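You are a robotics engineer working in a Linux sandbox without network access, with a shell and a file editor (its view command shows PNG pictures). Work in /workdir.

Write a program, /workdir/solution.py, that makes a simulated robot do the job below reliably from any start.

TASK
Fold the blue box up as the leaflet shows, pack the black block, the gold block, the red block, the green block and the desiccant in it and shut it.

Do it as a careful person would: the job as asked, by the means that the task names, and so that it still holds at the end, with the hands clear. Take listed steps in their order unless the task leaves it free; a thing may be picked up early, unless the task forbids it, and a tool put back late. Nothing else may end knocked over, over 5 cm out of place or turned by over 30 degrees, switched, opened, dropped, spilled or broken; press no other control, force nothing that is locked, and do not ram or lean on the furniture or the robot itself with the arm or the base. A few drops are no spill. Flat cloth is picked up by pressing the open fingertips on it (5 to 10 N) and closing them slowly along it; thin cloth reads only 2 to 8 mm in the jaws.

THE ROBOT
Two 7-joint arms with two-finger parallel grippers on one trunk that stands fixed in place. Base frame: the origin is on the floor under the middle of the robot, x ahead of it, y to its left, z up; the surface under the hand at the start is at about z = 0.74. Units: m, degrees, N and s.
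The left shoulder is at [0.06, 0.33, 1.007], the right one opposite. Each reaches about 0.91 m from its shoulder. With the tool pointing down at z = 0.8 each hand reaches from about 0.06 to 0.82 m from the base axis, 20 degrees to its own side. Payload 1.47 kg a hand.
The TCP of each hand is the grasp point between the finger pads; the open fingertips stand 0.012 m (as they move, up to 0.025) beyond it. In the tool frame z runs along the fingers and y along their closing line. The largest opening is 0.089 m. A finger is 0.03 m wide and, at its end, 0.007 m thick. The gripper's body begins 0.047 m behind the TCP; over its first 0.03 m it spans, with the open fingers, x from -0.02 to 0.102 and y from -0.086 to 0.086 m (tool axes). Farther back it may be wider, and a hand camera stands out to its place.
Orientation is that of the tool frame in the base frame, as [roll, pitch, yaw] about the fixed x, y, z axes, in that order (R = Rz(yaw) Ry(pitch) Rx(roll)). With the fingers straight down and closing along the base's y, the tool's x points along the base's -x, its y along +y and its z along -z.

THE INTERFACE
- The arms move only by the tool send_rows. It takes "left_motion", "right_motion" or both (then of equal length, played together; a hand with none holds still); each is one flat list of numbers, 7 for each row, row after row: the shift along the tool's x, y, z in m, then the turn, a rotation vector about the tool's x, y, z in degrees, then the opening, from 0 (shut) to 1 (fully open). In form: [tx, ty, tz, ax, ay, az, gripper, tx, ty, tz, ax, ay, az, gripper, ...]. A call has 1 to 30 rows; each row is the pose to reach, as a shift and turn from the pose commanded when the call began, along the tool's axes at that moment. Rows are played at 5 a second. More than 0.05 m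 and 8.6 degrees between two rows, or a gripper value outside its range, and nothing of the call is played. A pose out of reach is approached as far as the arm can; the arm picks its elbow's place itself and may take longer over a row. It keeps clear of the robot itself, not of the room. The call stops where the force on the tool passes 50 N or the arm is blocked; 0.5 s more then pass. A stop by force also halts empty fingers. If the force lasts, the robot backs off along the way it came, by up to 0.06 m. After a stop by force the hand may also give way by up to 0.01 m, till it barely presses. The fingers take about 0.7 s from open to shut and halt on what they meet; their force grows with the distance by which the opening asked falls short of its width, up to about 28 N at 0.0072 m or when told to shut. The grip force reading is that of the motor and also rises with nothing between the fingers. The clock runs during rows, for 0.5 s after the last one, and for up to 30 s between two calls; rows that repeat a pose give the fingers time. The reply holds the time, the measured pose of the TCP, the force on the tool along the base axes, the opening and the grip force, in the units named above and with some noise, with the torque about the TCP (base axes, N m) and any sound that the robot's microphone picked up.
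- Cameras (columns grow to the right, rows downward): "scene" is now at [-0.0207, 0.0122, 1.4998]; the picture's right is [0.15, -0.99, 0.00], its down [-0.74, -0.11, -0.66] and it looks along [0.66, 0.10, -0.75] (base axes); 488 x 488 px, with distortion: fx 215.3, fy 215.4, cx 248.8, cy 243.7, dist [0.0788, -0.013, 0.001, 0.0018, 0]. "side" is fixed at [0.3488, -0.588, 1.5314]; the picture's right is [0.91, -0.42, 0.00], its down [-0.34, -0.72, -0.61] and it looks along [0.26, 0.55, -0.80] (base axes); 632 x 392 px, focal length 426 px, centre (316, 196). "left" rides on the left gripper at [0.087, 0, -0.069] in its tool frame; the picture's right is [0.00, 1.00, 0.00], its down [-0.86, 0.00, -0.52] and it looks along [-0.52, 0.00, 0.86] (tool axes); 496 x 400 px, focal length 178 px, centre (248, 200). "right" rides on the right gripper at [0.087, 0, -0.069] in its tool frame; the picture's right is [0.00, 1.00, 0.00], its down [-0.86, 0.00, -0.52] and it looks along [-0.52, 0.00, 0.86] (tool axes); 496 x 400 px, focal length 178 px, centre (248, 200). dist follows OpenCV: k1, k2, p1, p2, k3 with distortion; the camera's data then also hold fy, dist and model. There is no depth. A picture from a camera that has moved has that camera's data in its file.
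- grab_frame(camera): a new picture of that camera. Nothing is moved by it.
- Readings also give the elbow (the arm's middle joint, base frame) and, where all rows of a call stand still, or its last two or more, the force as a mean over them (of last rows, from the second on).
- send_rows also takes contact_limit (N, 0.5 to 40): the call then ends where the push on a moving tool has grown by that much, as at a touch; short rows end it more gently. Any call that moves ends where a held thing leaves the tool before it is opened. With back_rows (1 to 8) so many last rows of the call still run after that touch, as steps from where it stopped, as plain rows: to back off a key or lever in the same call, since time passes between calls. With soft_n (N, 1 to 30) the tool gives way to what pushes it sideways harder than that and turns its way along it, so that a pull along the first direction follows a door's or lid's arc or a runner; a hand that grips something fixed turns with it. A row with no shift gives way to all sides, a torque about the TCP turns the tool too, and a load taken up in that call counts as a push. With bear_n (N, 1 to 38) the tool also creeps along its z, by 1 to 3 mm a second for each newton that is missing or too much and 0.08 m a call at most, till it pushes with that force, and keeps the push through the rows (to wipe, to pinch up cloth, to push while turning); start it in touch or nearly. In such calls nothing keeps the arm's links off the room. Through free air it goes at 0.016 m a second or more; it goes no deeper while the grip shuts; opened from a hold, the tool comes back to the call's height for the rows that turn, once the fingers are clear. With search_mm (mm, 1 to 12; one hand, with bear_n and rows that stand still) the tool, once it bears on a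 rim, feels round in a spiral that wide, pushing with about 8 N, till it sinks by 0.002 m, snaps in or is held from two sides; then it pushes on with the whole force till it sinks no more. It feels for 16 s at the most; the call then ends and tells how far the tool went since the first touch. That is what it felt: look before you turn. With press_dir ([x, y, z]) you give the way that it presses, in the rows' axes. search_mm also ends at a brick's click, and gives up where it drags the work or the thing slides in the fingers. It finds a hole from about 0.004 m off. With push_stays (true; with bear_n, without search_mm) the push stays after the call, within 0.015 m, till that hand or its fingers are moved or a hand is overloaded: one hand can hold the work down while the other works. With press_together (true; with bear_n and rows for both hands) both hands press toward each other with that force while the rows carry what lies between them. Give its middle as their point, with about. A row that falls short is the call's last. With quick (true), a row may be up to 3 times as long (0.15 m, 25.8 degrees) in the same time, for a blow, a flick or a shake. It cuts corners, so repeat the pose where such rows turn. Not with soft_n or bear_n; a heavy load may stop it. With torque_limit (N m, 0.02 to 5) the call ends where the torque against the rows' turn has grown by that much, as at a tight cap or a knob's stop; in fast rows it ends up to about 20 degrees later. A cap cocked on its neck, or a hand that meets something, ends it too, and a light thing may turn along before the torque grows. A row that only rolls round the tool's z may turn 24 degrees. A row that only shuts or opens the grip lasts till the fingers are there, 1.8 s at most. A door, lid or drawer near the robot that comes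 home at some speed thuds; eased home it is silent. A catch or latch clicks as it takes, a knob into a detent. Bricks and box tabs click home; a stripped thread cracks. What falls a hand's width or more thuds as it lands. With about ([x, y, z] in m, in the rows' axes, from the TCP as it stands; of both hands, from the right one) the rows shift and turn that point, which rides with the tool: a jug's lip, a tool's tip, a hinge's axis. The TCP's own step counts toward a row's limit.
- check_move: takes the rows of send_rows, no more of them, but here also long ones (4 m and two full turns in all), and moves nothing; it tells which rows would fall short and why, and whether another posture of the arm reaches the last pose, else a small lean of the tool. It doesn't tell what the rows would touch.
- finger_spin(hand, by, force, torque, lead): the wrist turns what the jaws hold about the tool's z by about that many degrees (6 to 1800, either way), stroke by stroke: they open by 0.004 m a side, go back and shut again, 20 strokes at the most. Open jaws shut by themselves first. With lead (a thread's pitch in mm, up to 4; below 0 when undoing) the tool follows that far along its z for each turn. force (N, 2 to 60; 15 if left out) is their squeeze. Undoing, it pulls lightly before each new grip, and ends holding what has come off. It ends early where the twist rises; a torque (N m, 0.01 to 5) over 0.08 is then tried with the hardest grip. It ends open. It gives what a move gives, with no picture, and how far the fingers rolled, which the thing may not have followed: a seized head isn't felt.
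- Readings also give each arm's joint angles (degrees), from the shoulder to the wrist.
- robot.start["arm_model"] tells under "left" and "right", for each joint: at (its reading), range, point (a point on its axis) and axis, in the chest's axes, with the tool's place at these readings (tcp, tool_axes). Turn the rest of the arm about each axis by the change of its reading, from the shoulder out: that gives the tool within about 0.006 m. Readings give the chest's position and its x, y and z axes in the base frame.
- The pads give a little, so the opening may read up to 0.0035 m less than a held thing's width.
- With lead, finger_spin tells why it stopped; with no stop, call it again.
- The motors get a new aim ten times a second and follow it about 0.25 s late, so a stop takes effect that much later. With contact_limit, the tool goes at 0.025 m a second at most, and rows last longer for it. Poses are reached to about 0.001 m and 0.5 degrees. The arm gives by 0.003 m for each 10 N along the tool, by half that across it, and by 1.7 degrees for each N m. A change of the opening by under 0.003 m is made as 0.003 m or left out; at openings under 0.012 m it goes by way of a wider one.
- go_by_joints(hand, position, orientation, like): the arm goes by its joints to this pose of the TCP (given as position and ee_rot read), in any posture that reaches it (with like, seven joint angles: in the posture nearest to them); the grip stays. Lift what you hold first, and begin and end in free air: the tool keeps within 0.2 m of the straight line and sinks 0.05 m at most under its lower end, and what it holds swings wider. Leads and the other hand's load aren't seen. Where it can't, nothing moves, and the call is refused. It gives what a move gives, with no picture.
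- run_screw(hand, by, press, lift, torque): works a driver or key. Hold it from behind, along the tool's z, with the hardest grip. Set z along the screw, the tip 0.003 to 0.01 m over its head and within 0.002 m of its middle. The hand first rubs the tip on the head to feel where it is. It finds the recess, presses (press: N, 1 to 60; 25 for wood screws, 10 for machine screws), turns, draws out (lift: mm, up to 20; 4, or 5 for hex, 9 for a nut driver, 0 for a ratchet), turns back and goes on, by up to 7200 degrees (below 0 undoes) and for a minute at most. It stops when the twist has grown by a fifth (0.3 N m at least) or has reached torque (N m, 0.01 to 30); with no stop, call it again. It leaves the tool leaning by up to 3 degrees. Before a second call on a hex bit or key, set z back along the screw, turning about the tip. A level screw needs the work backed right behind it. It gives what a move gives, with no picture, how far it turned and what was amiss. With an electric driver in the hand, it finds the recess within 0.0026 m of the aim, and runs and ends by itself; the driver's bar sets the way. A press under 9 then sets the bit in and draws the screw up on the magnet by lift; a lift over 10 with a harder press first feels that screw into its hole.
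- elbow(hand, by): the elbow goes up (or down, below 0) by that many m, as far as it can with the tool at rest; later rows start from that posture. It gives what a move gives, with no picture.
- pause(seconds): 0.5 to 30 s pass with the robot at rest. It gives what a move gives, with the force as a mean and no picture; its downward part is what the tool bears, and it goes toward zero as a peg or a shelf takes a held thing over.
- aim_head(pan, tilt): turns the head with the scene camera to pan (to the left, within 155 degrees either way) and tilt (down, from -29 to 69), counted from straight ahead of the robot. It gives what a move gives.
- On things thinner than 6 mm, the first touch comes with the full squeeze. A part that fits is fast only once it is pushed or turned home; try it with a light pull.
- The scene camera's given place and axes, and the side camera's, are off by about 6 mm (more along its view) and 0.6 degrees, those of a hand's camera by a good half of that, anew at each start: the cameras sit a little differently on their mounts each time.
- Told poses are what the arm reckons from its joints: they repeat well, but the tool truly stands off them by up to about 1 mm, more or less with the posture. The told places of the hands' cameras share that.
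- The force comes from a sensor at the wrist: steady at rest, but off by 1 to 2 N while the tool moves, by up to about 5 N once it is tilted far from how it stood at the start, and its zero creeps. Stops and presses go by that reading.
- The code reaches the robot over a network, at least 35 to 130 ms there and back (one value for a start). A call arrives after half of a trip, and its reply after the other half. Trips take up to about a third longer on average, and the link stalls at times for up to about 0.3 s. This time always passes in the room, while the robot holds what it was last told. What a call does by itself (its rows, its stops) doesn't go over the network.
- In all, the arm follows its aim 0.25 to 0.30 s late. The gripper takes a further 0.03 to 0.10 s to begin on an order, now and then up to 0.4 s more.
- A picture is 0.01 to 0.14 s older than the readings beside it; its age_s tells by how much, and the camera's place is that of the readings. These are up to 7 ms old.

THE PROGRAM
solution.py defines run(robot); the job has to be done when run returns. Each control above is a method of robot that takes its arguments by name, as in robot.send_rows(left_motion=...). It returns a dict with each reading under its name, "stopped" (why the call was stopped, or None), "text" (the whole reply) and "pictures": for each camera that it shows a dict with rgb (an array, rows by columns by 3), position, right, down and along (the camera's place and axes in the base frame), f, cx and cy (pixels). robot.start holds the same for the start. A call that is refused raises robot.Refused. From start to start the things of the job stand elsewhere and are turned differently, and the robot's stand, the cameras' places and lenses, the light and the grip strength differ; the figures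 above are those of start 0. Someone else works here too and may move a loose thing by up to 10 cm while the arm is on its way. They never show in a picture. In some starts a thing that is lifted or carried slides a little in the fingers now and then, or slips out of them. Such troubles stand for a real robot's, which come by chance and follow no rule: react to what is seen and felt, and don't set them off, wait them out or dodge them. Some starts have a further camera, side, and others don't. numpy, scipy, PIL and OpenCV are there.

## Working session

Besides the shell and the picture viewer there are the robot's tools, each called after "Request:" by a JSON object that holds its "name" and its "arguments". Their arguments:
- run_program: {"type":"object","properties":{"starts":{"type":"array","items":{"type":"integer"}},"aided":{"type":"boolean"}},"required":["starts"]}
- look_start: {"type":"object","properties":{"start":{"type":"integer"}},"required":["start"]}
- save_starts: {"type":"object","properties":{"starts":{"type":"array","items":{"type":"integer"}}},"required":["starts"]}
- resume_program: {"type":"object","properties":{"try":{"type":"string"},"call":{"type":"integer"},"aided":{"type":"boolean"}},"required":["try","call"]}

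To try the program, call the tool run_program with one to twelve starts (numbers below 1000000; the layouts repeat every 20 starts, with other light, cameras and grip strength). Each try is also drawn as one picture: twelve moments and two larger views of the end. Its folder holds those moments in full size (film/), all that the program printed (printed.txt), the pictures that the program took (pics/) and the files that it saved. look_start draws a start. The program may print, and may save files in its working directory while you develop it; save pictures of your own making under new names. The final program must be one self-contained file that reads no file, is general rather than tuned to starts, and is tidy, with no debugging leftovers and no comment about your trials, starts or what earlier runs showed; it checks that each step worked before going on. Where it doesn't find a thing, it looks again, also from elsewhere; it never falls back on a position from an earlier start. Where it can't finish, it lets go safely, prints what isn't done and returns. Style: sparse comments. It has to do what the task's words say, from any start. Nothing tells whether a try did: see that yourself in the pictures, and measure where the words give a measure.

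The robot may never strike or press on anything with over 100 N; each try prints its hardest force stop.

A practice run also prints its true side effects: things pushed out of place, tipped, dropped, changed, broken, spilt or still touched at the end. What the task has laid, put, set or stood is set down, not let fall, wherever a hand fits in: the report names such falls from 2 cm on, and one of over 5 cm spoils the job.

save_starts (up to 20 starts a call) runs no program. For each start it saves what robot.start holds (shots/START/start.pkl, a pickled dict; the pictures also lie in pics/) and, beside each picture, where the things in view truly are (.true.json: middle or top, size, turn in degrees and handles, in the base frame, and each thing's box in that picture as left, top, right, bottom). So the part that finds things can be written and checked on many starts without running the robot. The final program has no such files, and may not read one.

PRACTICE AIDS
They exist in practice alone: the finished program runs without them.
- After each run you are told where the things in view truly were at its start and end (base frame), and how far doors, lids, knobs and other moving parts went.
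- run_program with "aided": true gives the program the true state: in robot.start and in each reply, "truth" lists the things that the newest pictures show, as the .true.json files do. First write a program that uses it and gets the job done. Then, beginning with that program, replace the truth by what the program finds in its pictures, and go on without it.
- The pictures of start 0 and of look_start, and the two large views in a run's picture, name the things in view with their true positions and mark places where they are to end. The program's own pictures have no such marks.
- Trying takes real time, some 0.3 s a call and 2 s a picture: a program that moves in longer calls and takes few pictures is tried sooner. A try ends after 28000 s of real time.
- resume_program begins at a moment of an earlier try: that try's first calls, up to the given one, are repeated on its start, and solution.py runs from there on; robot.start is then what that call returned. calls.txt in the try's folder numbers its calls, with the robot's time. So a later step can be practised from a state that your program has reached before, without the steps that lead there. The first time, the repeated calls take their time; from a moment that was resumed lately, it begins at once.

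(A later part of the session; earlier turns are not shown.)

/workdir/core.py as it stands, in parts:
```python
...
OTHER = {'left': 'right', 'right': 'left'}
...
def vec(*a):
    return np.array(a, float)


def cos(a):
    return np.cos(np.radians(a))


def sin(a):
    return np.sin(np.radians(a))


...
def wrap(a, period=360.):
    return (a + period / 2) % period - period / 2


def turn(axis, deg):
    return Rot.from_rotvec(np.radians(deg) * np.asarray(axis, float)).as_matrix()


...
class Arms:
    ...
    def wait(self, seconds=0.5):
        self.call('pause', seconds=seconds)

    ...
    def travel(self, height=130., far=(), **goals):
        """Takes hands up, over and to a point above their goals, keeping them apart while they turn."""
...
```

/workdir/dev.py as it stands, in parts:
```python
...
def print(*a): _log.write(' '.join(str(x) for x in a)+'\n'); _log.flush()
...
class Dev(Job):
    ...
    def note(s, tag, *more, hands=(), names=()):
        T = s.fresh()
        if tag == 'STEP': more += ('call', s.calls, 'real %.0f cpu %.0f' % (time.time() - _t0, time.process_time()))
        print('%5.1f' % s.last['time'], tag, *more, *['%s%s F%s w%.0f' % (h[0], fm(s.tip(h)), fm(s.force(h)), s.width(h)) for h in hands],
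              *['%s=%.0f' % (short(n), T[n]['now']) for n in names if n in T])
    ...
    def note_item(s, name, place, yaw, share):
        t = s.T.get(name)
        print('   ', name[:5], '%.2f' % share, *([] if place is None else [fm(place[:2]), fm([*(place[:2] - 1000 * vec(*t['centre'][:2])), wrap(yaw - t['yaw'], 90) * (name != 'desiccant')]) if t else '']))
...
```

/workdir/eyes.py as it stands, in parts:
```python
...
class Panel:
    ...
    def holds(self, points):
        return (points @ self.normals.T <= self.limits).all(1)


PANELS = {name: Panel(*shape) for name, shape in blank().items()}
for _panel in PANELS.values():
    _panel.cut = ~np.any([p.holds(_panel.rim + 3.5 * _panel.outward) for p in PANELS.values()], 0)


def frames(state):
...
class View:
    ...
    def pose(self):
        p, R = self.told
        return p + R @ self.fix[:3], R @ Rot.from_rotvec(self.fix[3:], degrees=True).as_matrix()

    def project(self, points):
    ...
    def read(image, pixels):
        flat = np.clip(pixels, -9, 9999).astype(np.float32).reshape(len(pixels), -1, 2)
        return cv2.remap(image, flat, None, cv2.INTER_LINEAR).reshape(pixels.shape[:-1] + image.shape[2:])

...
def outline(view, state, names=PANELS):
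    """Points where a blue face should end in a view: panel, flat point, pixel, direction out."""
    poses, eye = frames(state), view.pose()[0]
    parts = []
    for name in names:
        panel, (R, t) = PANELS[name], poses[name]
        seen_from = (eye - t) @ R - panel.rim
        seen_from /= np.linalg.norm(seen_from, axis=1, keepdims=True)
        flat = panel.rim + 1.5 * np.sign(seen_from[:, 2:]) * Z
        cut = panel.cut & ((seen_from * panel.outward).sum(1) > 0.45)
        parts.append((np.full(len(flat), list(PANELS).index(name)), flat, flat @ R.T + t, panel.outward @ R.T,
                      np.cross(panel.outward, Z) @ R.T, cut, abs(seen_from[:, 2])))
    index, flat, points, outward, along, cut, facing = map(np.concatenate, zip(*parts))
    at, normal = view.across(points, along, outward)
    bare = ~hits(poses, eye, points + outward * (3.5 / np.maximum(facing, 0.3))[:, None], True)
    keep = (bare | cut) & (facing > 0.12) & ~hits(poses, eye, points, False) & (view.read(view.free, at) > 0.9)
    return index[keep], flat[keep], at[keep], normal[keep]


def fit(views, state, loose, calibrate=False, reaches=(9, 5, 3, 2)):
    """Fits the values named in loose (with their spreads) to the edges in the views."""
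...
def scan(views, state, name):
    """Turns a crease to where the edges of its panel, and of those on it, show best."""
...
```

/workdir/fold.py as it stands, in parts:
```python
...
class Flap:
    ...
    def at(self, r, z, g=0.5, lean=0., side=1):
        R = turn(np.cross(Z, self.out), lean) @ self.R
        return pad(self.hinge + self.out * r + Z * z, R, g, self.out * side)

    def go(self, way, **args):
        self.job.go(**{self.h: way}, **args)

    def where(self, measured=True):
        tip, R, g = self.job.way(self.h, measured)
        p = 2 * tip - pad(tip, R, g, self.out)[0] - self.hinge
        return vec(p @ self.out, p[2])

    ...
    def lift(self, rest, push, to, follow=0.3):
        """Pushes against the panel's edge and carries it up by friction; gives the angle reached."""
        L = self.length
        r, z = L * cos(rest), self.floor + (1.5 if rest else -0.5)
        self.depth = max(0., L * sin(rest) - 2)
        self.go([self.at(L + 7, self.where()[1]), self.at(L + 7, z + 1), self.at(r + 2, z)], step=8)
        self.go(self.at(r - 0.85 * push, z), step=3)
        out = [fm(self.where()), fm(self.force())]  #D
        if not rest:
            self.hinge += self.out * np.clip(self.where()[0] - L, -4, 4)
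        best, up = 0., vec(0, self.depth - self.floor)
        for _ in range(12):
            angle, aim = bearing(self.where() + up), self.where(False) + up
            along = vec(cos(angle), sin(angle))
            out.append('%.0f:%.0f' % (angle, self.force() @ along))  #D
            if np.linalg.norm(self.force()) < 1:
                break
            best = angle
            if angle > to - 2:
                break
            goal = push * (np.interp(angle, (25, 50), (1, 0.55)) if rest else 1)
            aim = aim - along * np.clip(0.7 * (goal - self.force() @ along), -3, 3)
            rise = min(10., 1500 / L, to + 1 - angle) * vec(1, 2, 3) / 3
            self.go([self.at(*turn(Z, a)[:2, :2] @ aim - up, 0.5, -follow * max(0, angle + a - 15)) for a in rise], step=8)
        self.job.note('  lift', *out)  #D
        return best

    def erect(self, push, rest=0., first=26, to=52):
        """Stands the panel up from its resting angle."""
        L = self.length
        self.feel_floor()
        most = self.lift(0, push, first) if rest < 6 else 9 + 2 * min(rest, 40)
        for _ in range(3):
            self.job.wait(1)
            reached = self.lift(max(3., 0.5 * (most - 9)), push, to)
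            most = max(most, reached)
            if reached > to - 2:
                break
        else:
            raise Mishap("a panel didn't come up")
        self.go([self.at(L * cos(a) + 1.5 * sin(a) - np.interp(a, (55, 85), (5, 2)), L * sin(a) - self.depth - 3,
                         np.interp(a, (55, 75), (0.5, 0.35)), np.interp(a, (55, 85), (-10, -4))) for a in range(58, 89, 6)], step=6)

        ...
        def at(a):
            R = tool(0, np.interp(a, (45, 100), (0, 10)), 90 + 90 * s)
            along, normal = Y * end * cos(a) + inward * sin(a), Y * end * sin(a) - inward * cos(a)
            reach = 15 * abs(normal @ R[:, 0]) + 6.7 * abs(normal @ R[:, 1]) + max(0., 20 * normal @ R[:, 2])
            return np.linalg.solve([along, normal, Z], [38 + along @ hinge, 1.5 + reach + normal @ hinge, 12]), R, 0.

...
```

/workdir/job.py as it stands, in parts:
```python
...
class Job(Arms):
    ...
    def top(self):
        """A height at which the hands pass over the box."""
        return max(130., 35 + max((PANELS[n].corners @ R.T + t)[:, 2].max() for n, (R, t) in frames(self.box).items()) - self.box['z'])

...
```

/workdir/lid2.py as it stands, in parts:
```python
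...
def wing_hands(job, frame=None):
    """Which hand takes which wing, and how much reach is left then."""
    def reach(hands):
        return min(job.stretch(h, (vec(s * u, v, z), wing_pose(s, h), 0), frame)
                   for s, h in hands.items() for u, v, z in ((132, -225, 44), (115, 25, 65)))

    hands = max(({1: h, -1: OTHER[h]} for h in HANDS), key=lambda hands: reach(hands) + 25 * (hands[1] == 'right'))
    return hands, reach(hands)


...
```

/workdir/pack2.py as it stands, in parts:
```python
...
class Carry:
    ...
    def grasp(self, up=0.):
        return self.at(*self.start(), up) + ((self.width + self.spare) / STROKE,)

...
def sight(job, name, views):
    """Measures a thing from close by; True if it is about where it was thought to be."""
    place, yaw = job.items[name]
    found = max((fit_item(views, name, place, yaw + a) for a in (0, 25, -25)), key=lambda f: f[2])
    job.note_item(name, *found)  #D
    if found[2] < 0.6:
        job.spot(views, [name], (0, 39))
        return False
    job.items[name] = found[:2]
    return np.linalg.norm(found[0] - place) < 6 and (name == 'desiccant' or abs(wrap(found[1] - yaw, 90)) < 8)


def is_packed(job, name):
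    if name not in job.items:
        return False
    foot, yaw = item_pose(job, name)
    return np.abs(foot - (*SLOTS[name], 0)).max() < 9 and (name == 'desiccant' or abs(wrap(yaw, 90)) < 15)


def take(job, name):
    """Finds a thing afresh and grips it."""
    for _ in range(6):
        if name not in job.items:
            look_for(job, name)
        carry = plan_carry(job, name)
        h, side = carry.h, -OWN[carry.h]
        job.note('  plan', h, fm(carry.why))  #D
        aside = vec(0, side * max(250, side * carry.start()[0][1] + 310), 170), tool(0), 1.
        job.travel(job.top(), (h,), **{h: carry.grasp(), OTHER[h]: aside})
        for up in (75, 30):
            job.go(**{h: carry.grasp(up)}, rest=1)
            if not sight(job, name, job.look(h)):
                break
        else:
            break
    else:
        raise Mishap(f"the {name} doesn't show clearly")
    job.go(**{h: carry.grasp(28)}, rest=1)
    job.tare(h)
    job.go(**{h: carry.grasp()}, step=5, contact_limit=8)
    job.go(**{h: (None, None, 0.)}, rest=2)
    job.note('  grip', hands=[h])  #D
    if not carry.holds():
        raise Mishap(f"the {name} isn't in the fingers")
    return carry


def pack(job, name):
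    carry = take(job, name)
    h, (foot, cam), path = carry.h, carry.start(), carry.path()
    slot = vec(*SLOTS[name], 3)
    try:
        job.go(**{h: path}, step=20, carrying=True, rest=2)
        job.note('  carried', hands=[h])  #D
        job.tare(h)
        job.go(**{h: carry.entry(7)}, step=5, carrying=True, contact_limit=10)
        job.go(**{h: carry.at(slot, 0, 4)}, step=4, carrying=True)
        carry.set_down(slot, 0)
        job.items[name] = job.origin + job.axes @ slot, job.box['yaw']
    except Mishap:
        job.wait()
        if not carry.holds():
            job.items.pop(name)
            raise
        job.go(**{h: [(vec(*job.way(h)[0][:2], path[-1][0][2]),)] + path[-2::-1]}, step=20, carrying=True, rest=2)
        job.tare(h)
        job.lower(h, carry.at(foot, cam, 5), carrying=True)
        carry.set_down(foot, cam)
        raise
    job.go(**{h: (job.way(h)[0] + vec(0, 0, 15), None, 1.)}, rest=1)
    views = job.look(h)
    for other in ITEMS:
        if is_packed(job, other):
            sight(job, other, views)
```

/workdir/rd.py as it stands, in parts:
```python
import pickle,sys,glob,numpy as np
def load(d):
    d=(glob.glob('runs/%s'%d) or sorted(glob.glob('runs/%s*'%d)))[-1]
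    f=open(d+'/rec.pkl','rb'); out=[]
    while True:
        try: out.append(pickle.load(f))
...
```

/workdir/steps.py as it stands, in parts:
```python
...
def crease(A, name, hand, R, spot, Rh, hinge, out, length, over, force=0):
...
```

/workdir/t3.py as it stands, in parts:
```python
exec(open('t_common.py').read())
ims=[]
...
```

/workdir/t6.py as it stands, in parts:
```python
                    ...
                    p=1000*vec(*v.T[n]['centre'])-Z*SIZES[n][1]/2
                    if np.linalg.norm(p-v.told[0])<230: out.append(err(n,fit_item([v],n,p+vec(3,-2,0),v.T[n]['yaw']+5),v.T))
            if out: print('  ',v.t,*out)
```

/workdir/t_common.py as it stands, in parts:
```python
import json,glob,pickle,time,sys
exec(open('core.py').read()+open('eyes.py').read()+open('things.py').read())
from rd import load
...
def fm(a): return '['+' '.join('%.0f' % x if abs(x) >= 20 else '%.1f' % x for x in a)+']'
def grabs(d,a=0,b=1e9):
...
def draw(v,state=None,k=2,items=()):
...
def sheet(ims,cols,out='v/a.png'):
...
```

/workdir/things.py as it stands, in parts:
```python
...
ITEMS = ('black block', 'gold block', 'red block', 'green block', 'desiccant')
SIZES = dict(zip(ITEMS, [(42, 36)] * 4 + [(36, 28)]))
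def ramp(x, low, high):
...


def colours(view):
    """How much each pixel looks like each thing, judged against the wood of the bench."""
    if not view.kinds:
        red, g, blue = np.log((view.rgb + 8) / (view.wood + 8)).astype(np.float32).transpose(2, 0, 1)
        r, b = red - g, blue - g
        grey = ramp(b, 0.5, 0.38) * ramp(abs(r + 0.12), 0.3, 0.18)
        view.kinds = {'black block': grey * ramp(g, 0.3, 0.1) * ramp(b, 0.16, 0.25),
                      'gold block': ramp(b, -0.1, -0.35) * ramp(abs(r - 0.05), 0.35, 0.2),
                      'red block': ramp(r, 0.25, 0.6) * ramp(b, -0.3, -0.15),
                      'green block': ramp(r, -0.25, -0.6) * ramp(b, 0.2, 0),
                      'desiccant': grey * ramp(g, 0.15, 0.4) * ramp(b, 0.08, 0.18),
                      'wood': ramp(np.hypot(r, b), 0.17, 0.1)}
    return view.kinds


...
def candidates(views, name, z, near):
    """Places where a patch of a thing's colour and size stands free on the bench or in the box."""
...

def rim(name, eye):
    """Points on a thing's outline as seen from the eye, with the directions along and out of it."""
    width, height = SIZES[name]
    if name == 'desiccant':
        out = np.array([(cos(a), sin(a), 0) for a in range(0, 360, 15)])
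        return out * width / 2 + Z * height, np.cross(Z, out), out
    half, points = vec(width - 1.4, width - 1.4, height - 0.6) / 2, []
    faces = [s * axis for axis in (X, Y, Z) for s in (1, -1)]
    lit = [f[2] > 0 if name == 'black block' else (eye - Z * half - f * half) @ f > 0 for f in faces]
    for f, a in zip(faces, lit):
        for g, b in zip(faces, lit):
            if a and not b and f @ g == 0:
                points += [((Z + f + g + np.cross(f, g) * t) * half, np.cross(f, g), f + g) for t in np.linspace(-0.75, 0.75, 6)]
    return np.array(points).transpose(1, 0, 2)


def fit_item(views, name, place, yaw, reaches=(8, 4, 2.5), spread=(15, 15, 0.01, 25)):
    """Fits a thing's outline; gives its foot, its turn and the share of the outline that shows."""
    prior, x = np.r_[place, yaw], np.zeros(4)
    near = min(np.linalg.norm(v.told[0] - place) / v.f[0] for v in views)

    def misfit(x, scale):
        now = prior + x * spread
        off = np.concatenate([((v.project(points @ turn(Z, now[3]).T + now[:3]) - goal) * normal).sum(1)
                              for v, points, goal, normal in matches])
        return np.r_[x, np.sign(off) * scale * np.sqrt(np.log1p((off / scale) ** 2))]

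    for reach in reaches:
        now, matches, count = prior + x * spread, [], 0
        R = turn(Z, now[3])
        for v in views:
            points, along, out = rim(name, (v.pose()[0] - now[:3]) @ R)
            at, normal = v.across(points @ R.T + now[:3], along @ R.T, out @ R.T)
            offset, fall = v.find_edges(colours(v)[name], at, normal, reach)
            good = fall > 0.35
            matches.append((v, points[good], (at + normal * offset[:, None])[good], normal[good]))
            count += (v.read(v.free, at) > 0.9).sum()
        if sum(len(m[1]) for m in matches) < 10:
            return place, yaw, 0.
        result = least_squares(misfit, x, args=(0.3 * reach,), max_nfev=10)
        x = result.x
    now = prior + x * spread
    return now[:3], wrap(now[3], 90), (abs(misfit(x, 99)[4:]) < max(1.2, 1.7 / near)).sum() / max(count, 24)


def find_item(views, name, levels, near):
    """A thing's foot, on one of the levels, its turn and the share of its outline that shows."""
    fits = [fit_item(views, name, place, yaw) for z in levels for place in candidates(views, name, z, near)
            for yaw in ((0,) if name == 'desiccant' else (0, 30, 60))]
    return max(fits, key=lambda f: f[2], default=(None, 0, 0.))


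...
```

```bash
cd /workdir && cp -r . /tmp/bak_$(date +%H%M) 2>/dev/null --no-preserve=all -t /dev/null 2>/dev/null; mkdir -p old/058 && cp core.py eyes.py things.py job.py fold.py lid2.py pack2.py main.py dev.py old/058/ && python3 - <<'E'
import re
def sub(f,a,b,n=1):
    s=open(f).read(); assert s.count(a)>=1,(f,a); assert n==0 or s.count(a)==n,(f,a,s.count(a)); open(f,'w').write(s.replace(a,b))
sub('things.py',"""        grey = ramp(b, 0.5, 0.38) * ramp(abs(r + 0.12), 0.3, 0.18)
""","""        wood = ramp(np.hypot(r, b), 0.17, 0.1)
        lit = wood * view.free
        g -= cv2.GaussianBlur(lit * g, (0, 0), 20) / (cv2.GaussianBlur(lit, (0, 0), 20) + 0.02)
        grey = ramp(b, 0.5, 0.38) * ramp(abs(r + 0.12), 0.3, 0.18)
""")
sub('things.py',"'wood': ramp(np.hypot(r, b), 0.17, 0.1)}","'wood': wood}")
sub('things.py','''def rim(name, eye):
    """Points on a thing's outline as seen from the eye, with the directions along and out of it."""''','''def rim(name, eye, sides):
    """Points on the outline of a thing's top, or of its sides too, with the directions along and out of it."""''')
sub('things.py',"lit = [f[2] > 0 if name == 'black block' else (eye - Z * half - f * half) @ f > 0 for f in faces]",
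 "lit = [(eye - Z * half - f * half) @ f > 0 if sides else f[2] > 0 for f in faces]")
sub('things.py',"def fit_item(views, name, place, yaw, reaches=(8, 4, 2.5), spread=(15, 15, 0.01, 25)):","def fit_rim(views, name, place, yaw, sides, spread=(15, 15, 0.01, 25)):")
sub('things.py',"    for reach in reaches:\n        now, matches, count = prior","    for reach in (8, 4, 2.5):\n        now, matches, count = prior")
sub('things.py',"rim(name, (v.pose()[0] - now[:3]) @ R)","rim(name, (v.pose()[0] - now[:3]) @ R, sides)")
sub('things.py','''def find_item(views, name, levels, near):
    """A thing's foot, on one of the levels, its turn and the share of its outline that shows."""
    fits = [fit_item(views, name, place, yaw) for z in levels for place in candidates(views, name, z, near)
            for yaw in ((0,) if name == 'desiccant' else (0, 30, 60))]
    return max(fits, key=lambda f: f[2], default=(None, 0, 0.))
''','''def fit_item(views, name, places, yaw=0.):
    """The best fit of a thing near any of the places."""
    block = name != 'desiccant'
    fits = [fit_rim(views, name, place, yaw + a, sides) for place in places for a in (0, 30, -30)[:1 + 2 * block] for sides in {False, block}]
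    return max(fits, key=lambda f: f[2], default=(None, 0, 0.))


def find_item(views, name, levels, near):
    return fit_item(views, name, [place for z in levels for place in candidates(views, name, z, near)])
''')
sub('t_common.py',"@R)[0]","@R,False)[0]")
sub('t6.py',"fit_item([v],n,p+vec(3,-2,0),v.T[n]['yaw']+5)","fit_item([v],n,[p+vec(3,-2,0)],v.T[n]['yaw']+5)")
E
time python3 t6.py 058_start1 058_start2 058_start5 058_start9 058_start11 058_start13 > /tmp/t6.txt; grep ^058 /tmp/t6.txt; python3 - <<'E'
import re
L=open('/tmp/t6.txt').read().split('\n'); n=0
for l in L:
    if l.startswith('058'): d=l.split()[0]; continue
    for m in re.finditer(r'(\w+) (\d\.\d\d) \[(\S+) (\S+) (\S+)\]',l):
        n+=1
        if float(m[2])<0.8 or max(abs(float(m[3])),abs(float(m[4])))>2.8: print(d,l.split()[0],m[0],end=' | ')
print(n)
E
```

```text
058_start1 bla 0.61 [-0.8 -3.1 5.2] gol 0.94 [0.0 -0.4 1.4] red 0.93 [0.5 -0.2 1.0] gre 0.98 [1.2 -1.8 -0.5] des 0.96 [-1.1 -0.8 0.0]
058_start2 bla 0.80 [-2.4 -0.5 0.2] gol 0.99 [-0.3 2.1 0.7] red 1.00 [0.5 2.0 0.0] gre 0.96 [1.1 1.2 0.4] des 0.88 [0.5 2.4 -0.0]
058_start5 bla 0.84 [-1.7 -0.1 -0.9] gol 0.80 [-1.1 -0.8 -0.2] red 0.97 [-0.3 -1.8 -0.3] gre 0.93 [0.0 -1.0 -0.3] des 1.00 [-0.3 -0.7 -0.0]
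058_start9 bla 0.61 [-1.3 -0.7 0.3] gol 0.75 [0.6 0.4 -0.7] red 1.00 [1.1 -1.0 0.5] gre 0.87 [0.3 1.7 0.5] des 1.00 [-0.2 1.0 0.0]
058_start11 bla 0.62 [-0.1 -2.9 2.3] gol 0.85 [-0.2 -1.2 -0.3] red 0.96 [-0.8 -2.2 -1.2] gre 1.00 [-0.2 -0.7 -0.1] des 0.94 [-1.2 -0.6 -0.0]
058_start13 bla 0.66 [-1.9 -3.7 -0.3] gol 0.79 [-0.2 0.3 1.8] red 0.83 [0.1 -0.2 0.5] gre 0.85 [-0.3 1.3 -1.5] des 0.98 [-1.0 1.5 -0.0]
058_start1 599.5 red 0.00 [3.0 -2.0 5.0] | 058_start1 643.8 gre 0.46 [0.4 0.4 -1.1] | 058_start1 666.4 bla 0.63 [-5.1 9.4 -0.2] | 058_start1 746.3 red 0.72 [-0.2 0.6 -0.8] | 058_start2 652.4 bla 0.71 [1.6 0.6 0.7] | 058_start2 688.8 gol 0.75 [2.8 -0.4 0.6] | 058_start2 703.0 bla 0.42 [-0.1 -0.1 -0.0] | 058_start2 703.0 gol 0.54 [2.2 1.6 0.0] | 058_start2 727.1 gol 0.67 [1.9 2.4 0.8] | 058_start2 727.1 red 0.72 [0.5 1.7 1.2] | 058_start2 727.1 gre 1.00 [3.2 1.6 1.5] | 058_start2 740.2 gol 0.79 [2.3 2.0 1.6] | 058_start2 740.2 red 0.69 [0.3 1.8 1.9] | 058_start2 740.2 gre 1.00 [3.3 1.3 1.3] | 058_start2 744.8 gol 0.75 [1.4 1.8 -3.9] | 058_start2 744.8 red 0.75 [0.3 1.8 2.0] | 058_start2 744.8 gre 0.96 [3.0 1.6 1.9] | 058_start2 758.4 gol 0.79 [2.0 1.7 -2.9] | 058_start2 758.4 red 0.75 [-0.0 1.6 0.3] | 058_start2 758.4 gre 0.96 [3.4 1.3 -0.2] | 058_start2 768.0 gol 0.71 [2.1 1.9 1.2] | 058_start2 768.0 red 0.72 [0.5 1.6 1.0] | 058_start2 768.0 gre 0.96 [3.1 1.4 1.8] | 058_start2 772.6 red 0.75 [0.1 1.5 -0.3] | 058_start2 772.6 gre 1.00 [3.3 1.5 1.3] | 058_start2 786.6 gol 0.71 [1.3 1.7 -3.7] | 058_start2 786.6 red 0.72 [0.5 1.6 0.7] | 058_start2 786.6 gre 0.92 [3.4 1.6 1.7] | 058_start2 802.1 gol 0.79 [2.3 1.9 0.9] | 058_start2 802.1 red 0.72 [0.8 1.4 1.4] | 058_start2 802.1 gre 0.96 [3.4 1.3 1.8] | 058_start2 806.9 gol 0.75 [2.2 2.2 0.8] | 058_start2 806.9 red 0.75 [0.3 1.6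 0.0] | 058_start2 806.9 gre 1.00 [3.3 1.5 1.8] | 058_start2 811.5 gol 0.67 [0.1 2.0 -0.2] | 058_start2 811.5 red 0.75 [-0.2 1.6 0.6] | 058_start2 811.5 gre 0.96 [3.1 1.3 1.5] | 058_start2 816.2 gol 0.75 [2.1 2.0 0.5] | 058_start2 816.2 red 0.75 [0.2 1.7 1.1] | 058_start2 816.2 gre 0.92 [3.3 1.5 1.6] | 058_start2 829.8 gol 0.79 [1.6 1.6 -3.8] | 058_start2 829.8 red 0.75 [0.5 1.5 0.3] | 058_start2 829.8 gre 1.00 [3.3 1.5 1.6] | 058_start2 839.1 gol 0.75 [2.3 1.9 0.6] | 058_start2 839.1 red 0.72 [0.6 1.5 1.0] | 058_start2 839.1 gre 0.96 [3.3 1.1 2.0] | 058_start2 1105.4 gol 0.71 [1.6 0.8 2.2] | 058_start5 599.9 gre 0.62 [0.2 -3.2 2.0] | 058_start5 623.1 gol 0.62 [-1.4 -1.5 0.7] | 058_start5 659.4 bla 0.62 [0.9 -2.2 -0.5] | 058_start5 700.6 gol 0.79 [0.7 0.8 -0.1] | 058_start5 700.6 red 0.78 [-0.0 -0.2 0.6] | 058_start5 716.7 gol 0.00 [3.0 -2.0 5.0] | 058_start5 742.5 red 0.75 [-0.6 -0.7 -0.7] | 058_start9 604.4 gre 0.00 [3.0 -2.0 5.0] | 058_start9 625.5 bla 0.67 [-0.2 -1.0 -0.0] | 058_start9 635.7 des 0.58 [-1.0 2.2 0.0] | 058_start9 662.6 red 0.75 [-1.2 1.1 1.5] | 058_start9 697.0 gol 0.71 [-0.5 -0.9 -4.0] | 058_start9 697.0 red 0.71 [0.1 0.3 1.0] | 058_start9 697.0 gre 0.75 [2.7 0.5 0.4] | 058_start11 605.4 gol 0.83 [-3.0 0.2 0.7] | 058_start11 629.8 bla 0.73 [-7.4 8.5 0.1] | 058_start11 644.8 des 0.00 [3.0 -2.0 0.0] | 058_start11 708.2 gol 0.71 [0.8 0.5 -1.1] | 058_start11 708.2 red 0.69 [-1.7 0.1 -0.4] | 058_start11 708.2 gre 0.75 [3.8 -0.2 1.0] | 058_start11 708.2 des 0.00 [3.0 -2.0 0.0] | 058_start11 755.0 bla 0.58 [-0.7 0.1 0.3] | 058_start11 755.0 gol 0.75 [-0.5 0.0 -6.4] | 058_start11 759.3 gol 0.75 [-1.2 0.5 -7.6] | 058_start11 759.3 gre 0.75 [2.6 0.5 -0.3] | 058_start11 764.5 bla 0.00 [3.0 -2.0 5.0] | 058_start11 764.5 gol 0.62 [-0.6 -0.5 -6.1] | 058_start11 769.4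 gol 0.71 [-0.7 0.1 -6.6] | 058_start11 769.4 gre 0.75 [3.2 0.6 -0.2] | 058_start11 774.0 gol 0.67 [1.1 1.0 -0.0] | 058_start11 774.0 gre 0.75 [2.9 0.2 0.1] | 058_start11 778.5 bla 0.54 [-1.0 -0.3 0.5] | 058_start11 778.5 gol 0.75 [-3.4 0.2 -4.6] | 058_start11 778.5 gre 0.71 [3.6 0.3 -0.4] | 058_start11 779.8 bla 0.54 [-0.6 0.3 0.2] | 058_start11 779.8 red 0.00 [3.0 -2.0 5.0] | 058_start11 779.8 gre 0.50 [4.3 0.6 -0.9] | 058_start11 779.8 des 0.00 [3.0 -2.0 0.0] | 058_start11 800.9 bla 0.75 [-1.0 -0.7 1.1] | 058_start11 800.9 gol 0.75 [-1.0 0.4 -6.5] | 058_start11 800.9 gre 0.75 [6.2 0.4 -0.2] | 058_start13 684.8 gol 0.62 [-0.8 -1.4 -0.4] | 058_start13 684.8 red 0.00 [3.0 -2.0 5.0] | 058_start13 684.8 gre 0.00 [3.0 -2.0 5.0] | 058_start13 717.8 red 0.67 [-0.3 -1.0 -0.1] | 058_start13 717.8 gre 0.79 [-0.7 -0.3 -0.7] | 058_start13 757.5 red 0.75 [4.9 0.6 1.1] | 058_start13 757.5 gre 0.00 [3.0 -2.0 5.0] | 058_start13 774.2 bla 0.46 [0.5 2.2 0.6] | 058_start13 798.5 gol 0.75 [1.8 1.5 -0.2] | 058_start13 798.5 red 0.72 [0.2 0.9 0.6] | 058_start13 798.5 gre 0.75 [6.2 0.3 1.3] | 058_start13 855.4 bla 0.57 [16.6 1.4 -1.0] | 058_start13 855.4 gre 0.71 [5.4 1.0 0.7] | 058_start13 856.8 bla 0.54 [-4.7 2.3 0.2] | 058_start13 856.8 gol 0.74 [-1.5 1.9 -0.2] | 058_start13 856.8 red 0.00 [3.0 -2.0 5.0] | 058_start13 856.8 gre 0.67 [-11.0 3.1 0.4] | 058_start13 856.8 des 0.00 [3.0 -2.0 0.0] | 058_start13 879.8 bla 0.62 [0.9 0.4 1.1] | 058_start13 879.8 gre 0.67 [0.1 1.3 -1.4] | 058_start13 903.2 gol 0.79 [1.8 1.4 -0.8] | 313
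real	0m39.816s
user	0m37.995s
sys	0m1.916s
```

```bash
cd /workdir && cat > ed.py <<'E'
def sub(f,a,b,n=1):
    s=open(f).read(); assert s.count(a)>=1,(f,a); assert n==0 or s.count(a)==n,(f,a,s.count(a)); open(f,'w').write(s.replace(a,b))
E
python3 - <<'E'
from ed import sub
sub('things.py',"""    block = name != 'desiccant'
    fits = [fit_rim(views, name, place, yaw + a, sides) for place in places for a in (0, 30, -30)[:1 + 2 * block] for sides in {False, block}]
""","""    turns, coloured = (0,) if name == 'desiccant' else (0, 30, -30), name not in ('black block', 'desiccant')
    fits = [fit_rim(views, name, place, yaw + a, sides) for place in places for a in turns for sides in {False, coloured}]
""")
sub('things.py',"""def find_item(views, name, levels, near):
    return fit_item(views, name, [place for z in levels for place in candidates(views, name, z, near)])
""",'''def find_item(views, name, levels, near):
    return fit_item(views, name, [place for z in levels for place in candidates(views, name, z, near)])


def missing(view, name, place):
    """Whether a view shows something else where a thing's top should be."""
    width, height = SIZES[name]
    pixels = view.project(place + np.array([(0.3 * width * cos(a), 0.3 * width * sin(a), height) for a in range(0, 360, 15)]))
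    seen = view.read(view.free, pixels) > 0.9
    return seen.sum() > 12 and view.read(colours(view)[name], pixels)[seen].mean() < 0.65
''')
sub('pack2.py',"found = max((fit_item(views, name, place, yaw + a) for a in (0, 25, -25)), key=lambda f: f[2])","found = fit_item(views, name, [place], yaw)")
sub('pack2.py',"""    for other in ITEMS:
        if is_packed(job, other):
            sight(job, other, views)""","""    for other in ITEMS:
        if is_packed(job, other): job.note_item(other, *job.items[other], float(not missing(views[0], other, job.items[other][0])))  #D
        if is_packed(job, other) and missing(views[0], other, job.items[other][0]):
            sight(job, other, views)""")
sub('pack2.py',"job.travel(job.top(), (h,), **{h: carry.grasp(), OTHER[h]: aside})","job.travel(job.top(), **{h: carry.grasp(), OTHER[h]: aside})")
sub('lid2.py',"key=lambda hands: reach(hands) + 25 * (hands[1] == 'right'))","key=lambda hands: min(reach(hands), 45) + 25 * (hands[1] == 'right'))")
sub('fold.py',"r, z = L * cos(rest), self.floor + (1.5 if rest else -0.5)","r, z = L * cos(rest), self.floor + (1 if rest else -1.2)")
sub('fold.py',"""        if not rest:
            self.hinge +=""","""        if self.where()[0] < r - 7:
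            self.job.note('  rode over', *out)  #D
            self.go(self.at(r - 8, 10), step=4)
            self.floor -= 0.7
            return 0.
        if not rest:
            self.hinge +=""")
sub('fold.py',"""        most = self.lift(0, push, first) if rest < 6 else 9 + 2 * min(rest, 40)
        for _ in range(3):
            self.job.wait(1)
            reached = self.lift(max(3., 0.5 * (most - 9)), push, to)
            most = max(most, reached)
            if reached > to - 2:
                break
""","""        most = 0. if rest < 6 else 9 + 2 * min(rest, 40)
        for _ in range(5):
            reached = self.lift(0, push, first) if most < 12 else self.lift(max(3., 0.5 * (most - 9)), push, to)
            most = max(most, reached)
            if reached > to - 2:
                break
            self.job.wait(1)
""")
E
cat > t8.py <<'E'
from t_common import *
for d in sys.argv[1:]:
    out=[]
    for v in grabs(d)[6:]:
        if v.before['flap']>70 and v.before['lid']<30:
            o=vec(v.before['x'],v.before['y'],740); R=turn(Z,v.before['yaw'])
            if np.linalg.norm((v.told[0]-o)[:2])>150 or v.told[0][2]>940: continue
            row=[]
            for n in ITEMS:
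                p=1000*vec(*v.T[n]['centre'])-Z*SIZES[n][1]/2
                slot=o+R@vec(*dict(zip(ITEMS, ((44, 31), (44, -38), (-3, 31), (-3, -38), (-48, -3.5))))[n],3)
                width, height = SIZES[n]
                px = v.project(slot + np.array([(0.3 * width * cos(a), 0.3 * width * sin(a), height) for a in range(0, 360, 15)]))
                seen = v.read(v.free, px) > 0.9
                if seen.sum()>12: row.append('%s%.0f:%.2f'%(n[:2],np.linalg.norm(p-slot),v.read(colours(v)[n], px)[seen].mean()))
            out.append(' '.join(row))
    print(d,' | '.join(out))
E
python3 t8.py 058_start1 058_start5 058_start9 058_start11 058_start13
```

```text
058_start1 bl4:1.00 go2:1.00 re2:1.00 gr1:0.99 de352:0.00 | bl4:1.00 go2:1.00 re2:1.00 gr1:1.00 de1:1.00
058_start5 bl1:1.00 go154:0.00 re270:0.00 de353:0.00 | bl1:1.00 go0:1.00 re2:1.00 gr253:0.00 de353:0.00 | bl1:1.00 go0:1.00 re2:1.00 gr4:1.00 de353:0.00 | bl1:1.00 go0:1.00 re2:1.00 gr4:1.00 de0:1.00
058_start9 bl1:1.00 go1:1.00 re0:1.00 gr0:1.00 de1:1.00
058_start11 bl4:1.00 go1:1.00 re1:1.00 gr1:1.00 de278:0.00 | bl4:1.00 go1:1.00 re1:1.00 gr1:1.00 de1:1.00 | bl4:1.00 go1:1.00 gr1:1.00 de1:1.00 | bl4:1.00 go1:1.00 gr1:1.00 de1:1.00 | bl4:1.00 go1:1.00 gr1:1.00 de1:1.00 | bl4:1.00 go1:1.00 gr1:1.00
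058_start13 bl2:1.00 go236:0.00 re202:0.00 de348:0.00 | bl2:1.00 go1:1.00 gr201:0.00 de348:0.00 | bl2:1.00 go0:1.00 re1:0.99 gr201:0.00 de348:0.00 | bl2:1.00 go0:1.00 re1:1.00 gr1:1.00 de348:0.00 | bl2:1.00 go0:1.00 re1:1.00 gr2:1.00 de0:1.00 | bl2:1.00 go0:1.00 gr2:1.00 | bl2:1.00 go2:1.00 re1:1.00 gr1:1.00 de1:1.00 | bl2:1.00 go2:1.00 re1:1.00 gr1:1.00 de1:0.63 | bl2:1.00 go2:1.00 re1:1.00 gr1:1.00 de1:1.00
```

```bash
cd /workdir && cat > t9.py <<'E'
from t_common import *
LATCHED = {'front wall': 89.5, 'wall top': 92., 'inner wall': 87., **{n: 90. for n in PANELS if 'side' in n or 'front ear' in n}}
ims=[]
for d in sys.argv[1:]:
    vs=grabs(d)[6:]; out=[]
    i=0
    while i<len(vs)-1:
        if vs[i].t!=vs[i+1].t: i+=1; continue
        pair=vs[i:i+2]; i+=2
        box=dict(pair[1].before); T={**pair[0].fresh,**pair[1].fresh}
        if 'blue box' not in T or box['lid']<50: continue
        box.update(LATCHED)
        loose={**dict(x=10,y=10,yaw=3),**{n:3 for n in PANELS if box[n]!=0 and n not in LATCHED}}
        b=fit(pair,box,dict(x=10,y=10,yaw=3),reaches=(12,6,3))[0]
        for n in ('back wall','lid','far wing','near wing'): b=scan(pair,b,n)
        sc=fm([b[n] for n in ('back wall','lid','far wing','near wing')])
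        b,share=fit(pair,b,loose,reaches=(6,3,2)); t=T['blue box']
        bad=['%s=%.0f/%.0f'%(''.join(w[0] for w in n.split()),b[n],T[n]['now']) for n in PANELS if n in T and abs(b[n]-T[n]['now'])>2.5]
        print(d,'%.0f %.2f %s %s a=%.1f %s'%(pair[0].t,share,fm([b['x']-1000*t['centre'][0],b['y']-1000*t['centre'][1],wrap(b['yaw']-t['yaw']+180)]),sc,b['back wall']+b['lid'],' '.join(bad)))
        if d.endswith('t11'): ims+=[draw(v,b,1) for v in pair]
sheet(ims,4)
E
python3 t9.py 058_start1 058_start2 058_start5 058_start9 058_start11 058_start13
```

```text
058_start1 876 0.63 [1.1 0.3 0.7] [89 62 123 84] a=151.7 fw=124/88
058_start1 892 0.44 [1.5 -0.5 0.5] [100 61 123 99] a=160.2 l=59/61 fw=123/88 nw=99/88
058_start1 921 0.55 [1.1 0.3 0.1] [88 89 105 117] a=177.6 l=87/90
058_start2 1143 0.64 [-0.3 0.8 0.3] [90 62 123 123] a=152.5 fw=124/88 nw=124/87
058_start2 1155 0.45 [2.7 0.7 0.9] [101 61 123 96] a=161.6 fw=123/88 nw=96/87
058_start2 1184 0.54 [1.9 0.2 0.3] [88 89 105 120] a=177.8 l=86/91
058_start5 820 0.66 [1.0 -1.1 0.7] [90 62 120 84] a=152.0 fw=121/88
058_start5 836 0.62 [1.0 -3.7 0.4] [94 59 84 33] a=150.5 l=56/61 f=92/89 nw=33/87
058_start5 864 0.58 [1.8 -1.1 -0.2] [88 89 87 117] a=177.5 l=86/91
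058_start9 766 0.50 [-1.2 1.6 -0.3] [91 62 120 123] a=150.8 f=92/87 fw=121/88 nw=124/88
058_start9 780 0.56 [-0.5 1.7 -0.3] [90 61 81 123] a=150.2 fw=83/88 nw=124/88
058_start9 789 0.42 [1.3 -0.7 -0.2] [100 60 123 99] a=160.4 l=58/60 fw=123/88 nw=99/88
058_start9 816 0.55 [2.3 0.7 -1.9] [88 89 87 123] a=176.8 
058_start11 839 0.55 [-1.6 0.0 0.1] [90 61 108 123] a=150.2 fw=109/88 nw=124/87
058_start11 855 0.47 [1.8 -1.1 0.4] [102 59 120 -12.0] a=161.0 fw=120/88 nw=-12/87
058_start11 862 0.57 [0.9 -0.3 0.2] [90 59 123 123] a=149.4 fw=123/88 nw=124/87
058_start11 874 0.57 [0.8 -1.0 0.1] [90 63 87 33] a=148.2 f=90/87 nw=33/87
058_start11 901 0.60 [1.1 -0.5 0.2] [88 89 105 120] a=177.5 l=86/90
058_start13 965 0.66 [-0.4 1.4 -0.1] [89 62 84 123] a=151.2 f=93/89 nw=124/87
058_start13 976 0.73 [-0.6 1.1 -0.4] [89 62 84 123] a=151.1 f=92/89 nw=124/87
058_start13 988 0.48 [0.8 -1.9 -0.1] [101 60 123 90] a=161.1 l=57/61 f=91/89 fw=123/88 nw=90/87
058_start13 1016 0.60 [1.3 0.8 -0.8] [87 89 105 75] a=177.1 l=87/91
```

```bash
cd /workdir && cat > t9.py <<'E'
from t_common import *
LATCHED = {'front wall': 89.5, 'wall top': 92., 'inner wall': 87., **{n: 90. for n in PANELS if 'side' in n or 'front ear' in n}}
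ims=[]
for d,t0 in (('058_start9',766),('058_start9',789),('058_start9',816)):
    pair=grabs(d,t0-1,t0+1); T={**pair[0].T,**pair[1].T}
    box=dict(pair[1].before); box.update(LATCHED); t=T['blue box']
    box.update({'x':1000*t['centre'][0],'y':1000*t['centre'][1],'yaw':wrap(t['yaw']+180),'back wall':91,'lid':T['lid']['now'],'far wing':88,'near wing':88,'far back ear':91,'near back ear':91})
    for v in pair:
        im=draw(v,box,3); c=np.int32(3*v.project(vec(box['x'],box['y'],790))); x0,y0=np.clip(c[0]-330,0,1488-660),np.clip(c[1]-330,0,1200-660)
        ims.append(im[y0:y0+660,x0:x0+660])
sheet(ims[0::2]+ims[1::2],3)
E
python3 t9.py
```

```text
(no output)
```

View /workdir/v/a.png

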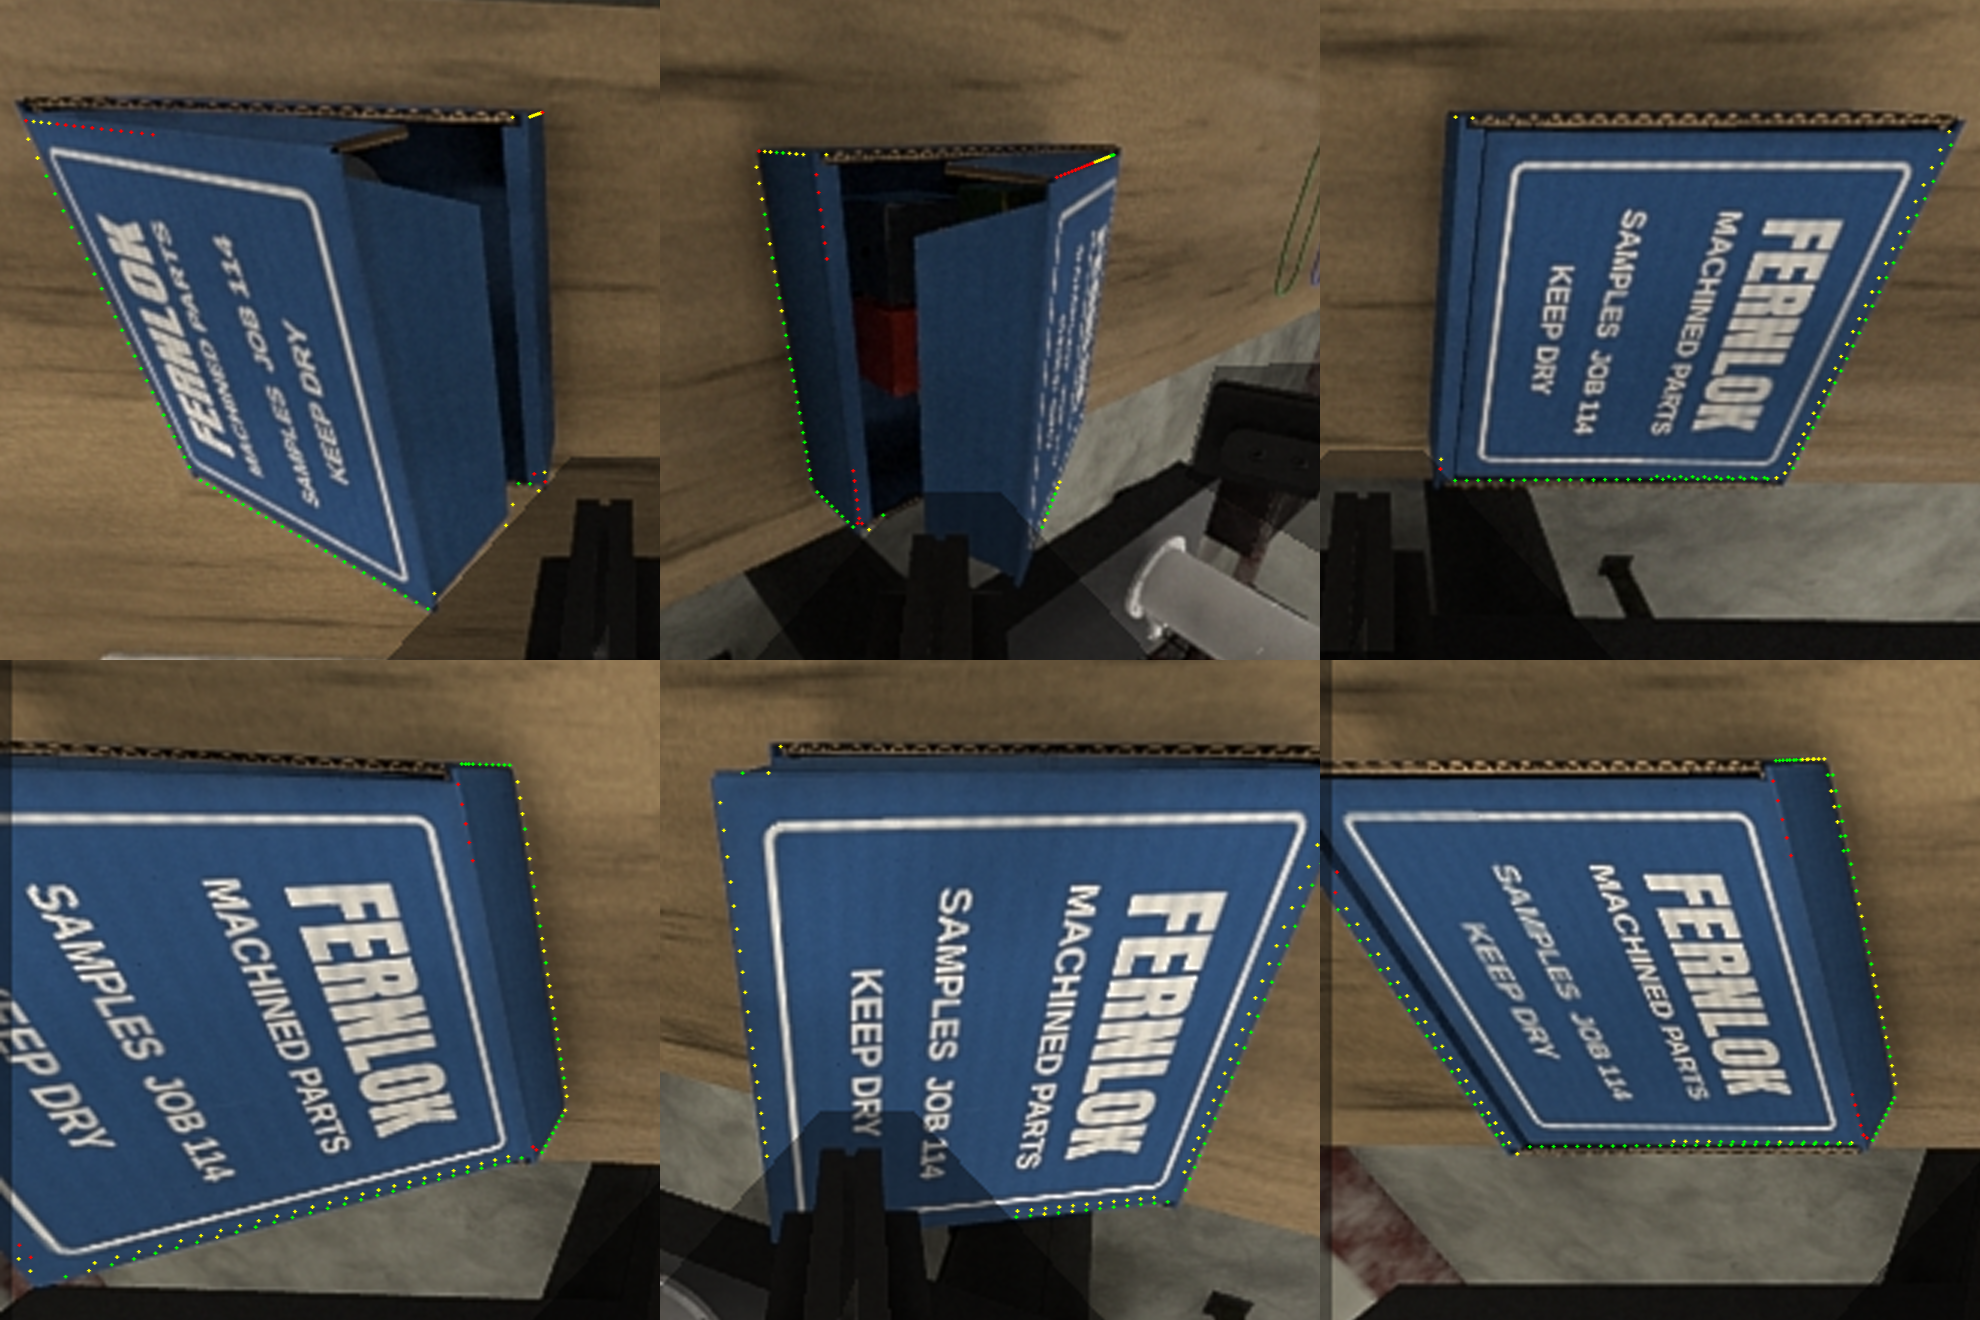

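```bash
cd /workdir && python3 - <<'E'
from ed import sub
sub('eyes.py',"""for _panel in PANELS.values():
    _panel.cut = ~np.any([p.holds(_panel.rim + 3.5 * _panel.outward) for p in PANELS.values()], 0)
""","""for _name, _panel in PANELS.items():
    _panel.meet(_name, PANELS)
""")
sub('eyes.py',"""        return (points @ self.normals.T <= self.limits).all(1)
""",'''        return (points @ self.normals.T <= self.limits).all(1)

    def meet(self, name, panels):
        """Marks which points of the rim are cut edges and which lie on a crease."""
        beside = {n: p.holds(self.rim + 3.5 * self.outward) for n, p in panels.items()}
        self.cut = ~np.any(list(beside.values()), 0)
        self.creases = {name if n == self.parent else n: on for n, on in beside.items() if n == self.parent or panels[n].parent == name}
''')
sub('eyes.py',"""        flat = panel.rim + 1.5 * np.sign(seen_from[:, 2:]) * Z
""","""        mitre = sum(on * np.tan(np.radians(min(state[crease], 100) / 2)) for crease, on in panel.creases.items())
        flat = panel.rim + 1.5 * np.sign(seen_from[:, 2:]) * (Z - mitre[:, None] * panel.outward)
""")
E
cp t9.py t9b.py; cat > t9.py <<'E'
from t_common import *
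LATCHED = {'front wall': 89.5, 'wall top': 92., 'inner wall': 87., **{n: 90. for n in PANELS if 'side' in n or 'front ear' in n}}
for d in sys.argv[1:]:
    vs=grabs(d)[6:]; out=[]
    i=0
    while i<len(vs)-1:
        if vs[i].t!=vs[i+1].t: i+=1; continue
        pair=vs[i:i+2]; i+=2
        box=dict(pair[1].before); T={**pair[0].fresh,**pair[1].fresh}
        if 'blue box' not in T or box['lid']<50: continue
        box.update(LATCHED)
        loose={**dict(x=10,y=10,yaw=3),**{n:3 for n in PANELS if box[n]!=0 and n not in LATCHED}}
        b=fit(pair,box,dict(x=10,y=10,yaw=3),reaches=(12,6,3))[0]
        review=abs(box['back wall']-91)<1e-6 or box['lid']==90
        for n in ('back wall','lid','far wing','near wing')*review: b=scan(pair,b,n)
        sc=fm([b[n] for n in ('back wall','lid','far wing','near wing')])
        b,share=fit(pair,b,loose,reaches=(6,3,2)); t=T['blue box']
        bad=['%s=%.0f/%.0f'%(''.join(w[0] for w in n.split()),b[n],T[n]['now']) for n in PANELS if n in T and abs(b[n]-T[n]['now'])>2.5]
        print(d,'%.0f %.2f %s %s a=%.1f %s'%(pair[0].t,share,fm([b['x']-1000*t['centre'][0],b['y']-1000*t['centre'][1],wrap(b['yaw']-t['yaw']+180)]),sc*review,b['back wall']+b['lid'],' '.join(bad)))
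E
python3 t9.py 058_start1 058_start2 058_start5 058_start9 058_start11 058_start13; python3 t9b.py
```

```text
058_start1 876 0.43 [1.0 0.7 0.0] [99 62 105 24] a=160.9 f=83/88 fw=105/88 nw=22/88Traceback (most recent call last):
  File "/workdir/t9.py", line 15, in <module>
    for n in ('back wall','lid','far wing','near wing')*review: b=scan(pair,b,n)
             ~~~~~~~~~~~~~~~~~~~~~~~~~~~~~~~~~~~~~~~~~~^~~~~~~
TypeError: can't multiply sequence by non-int of type 'numpy.bool'
```

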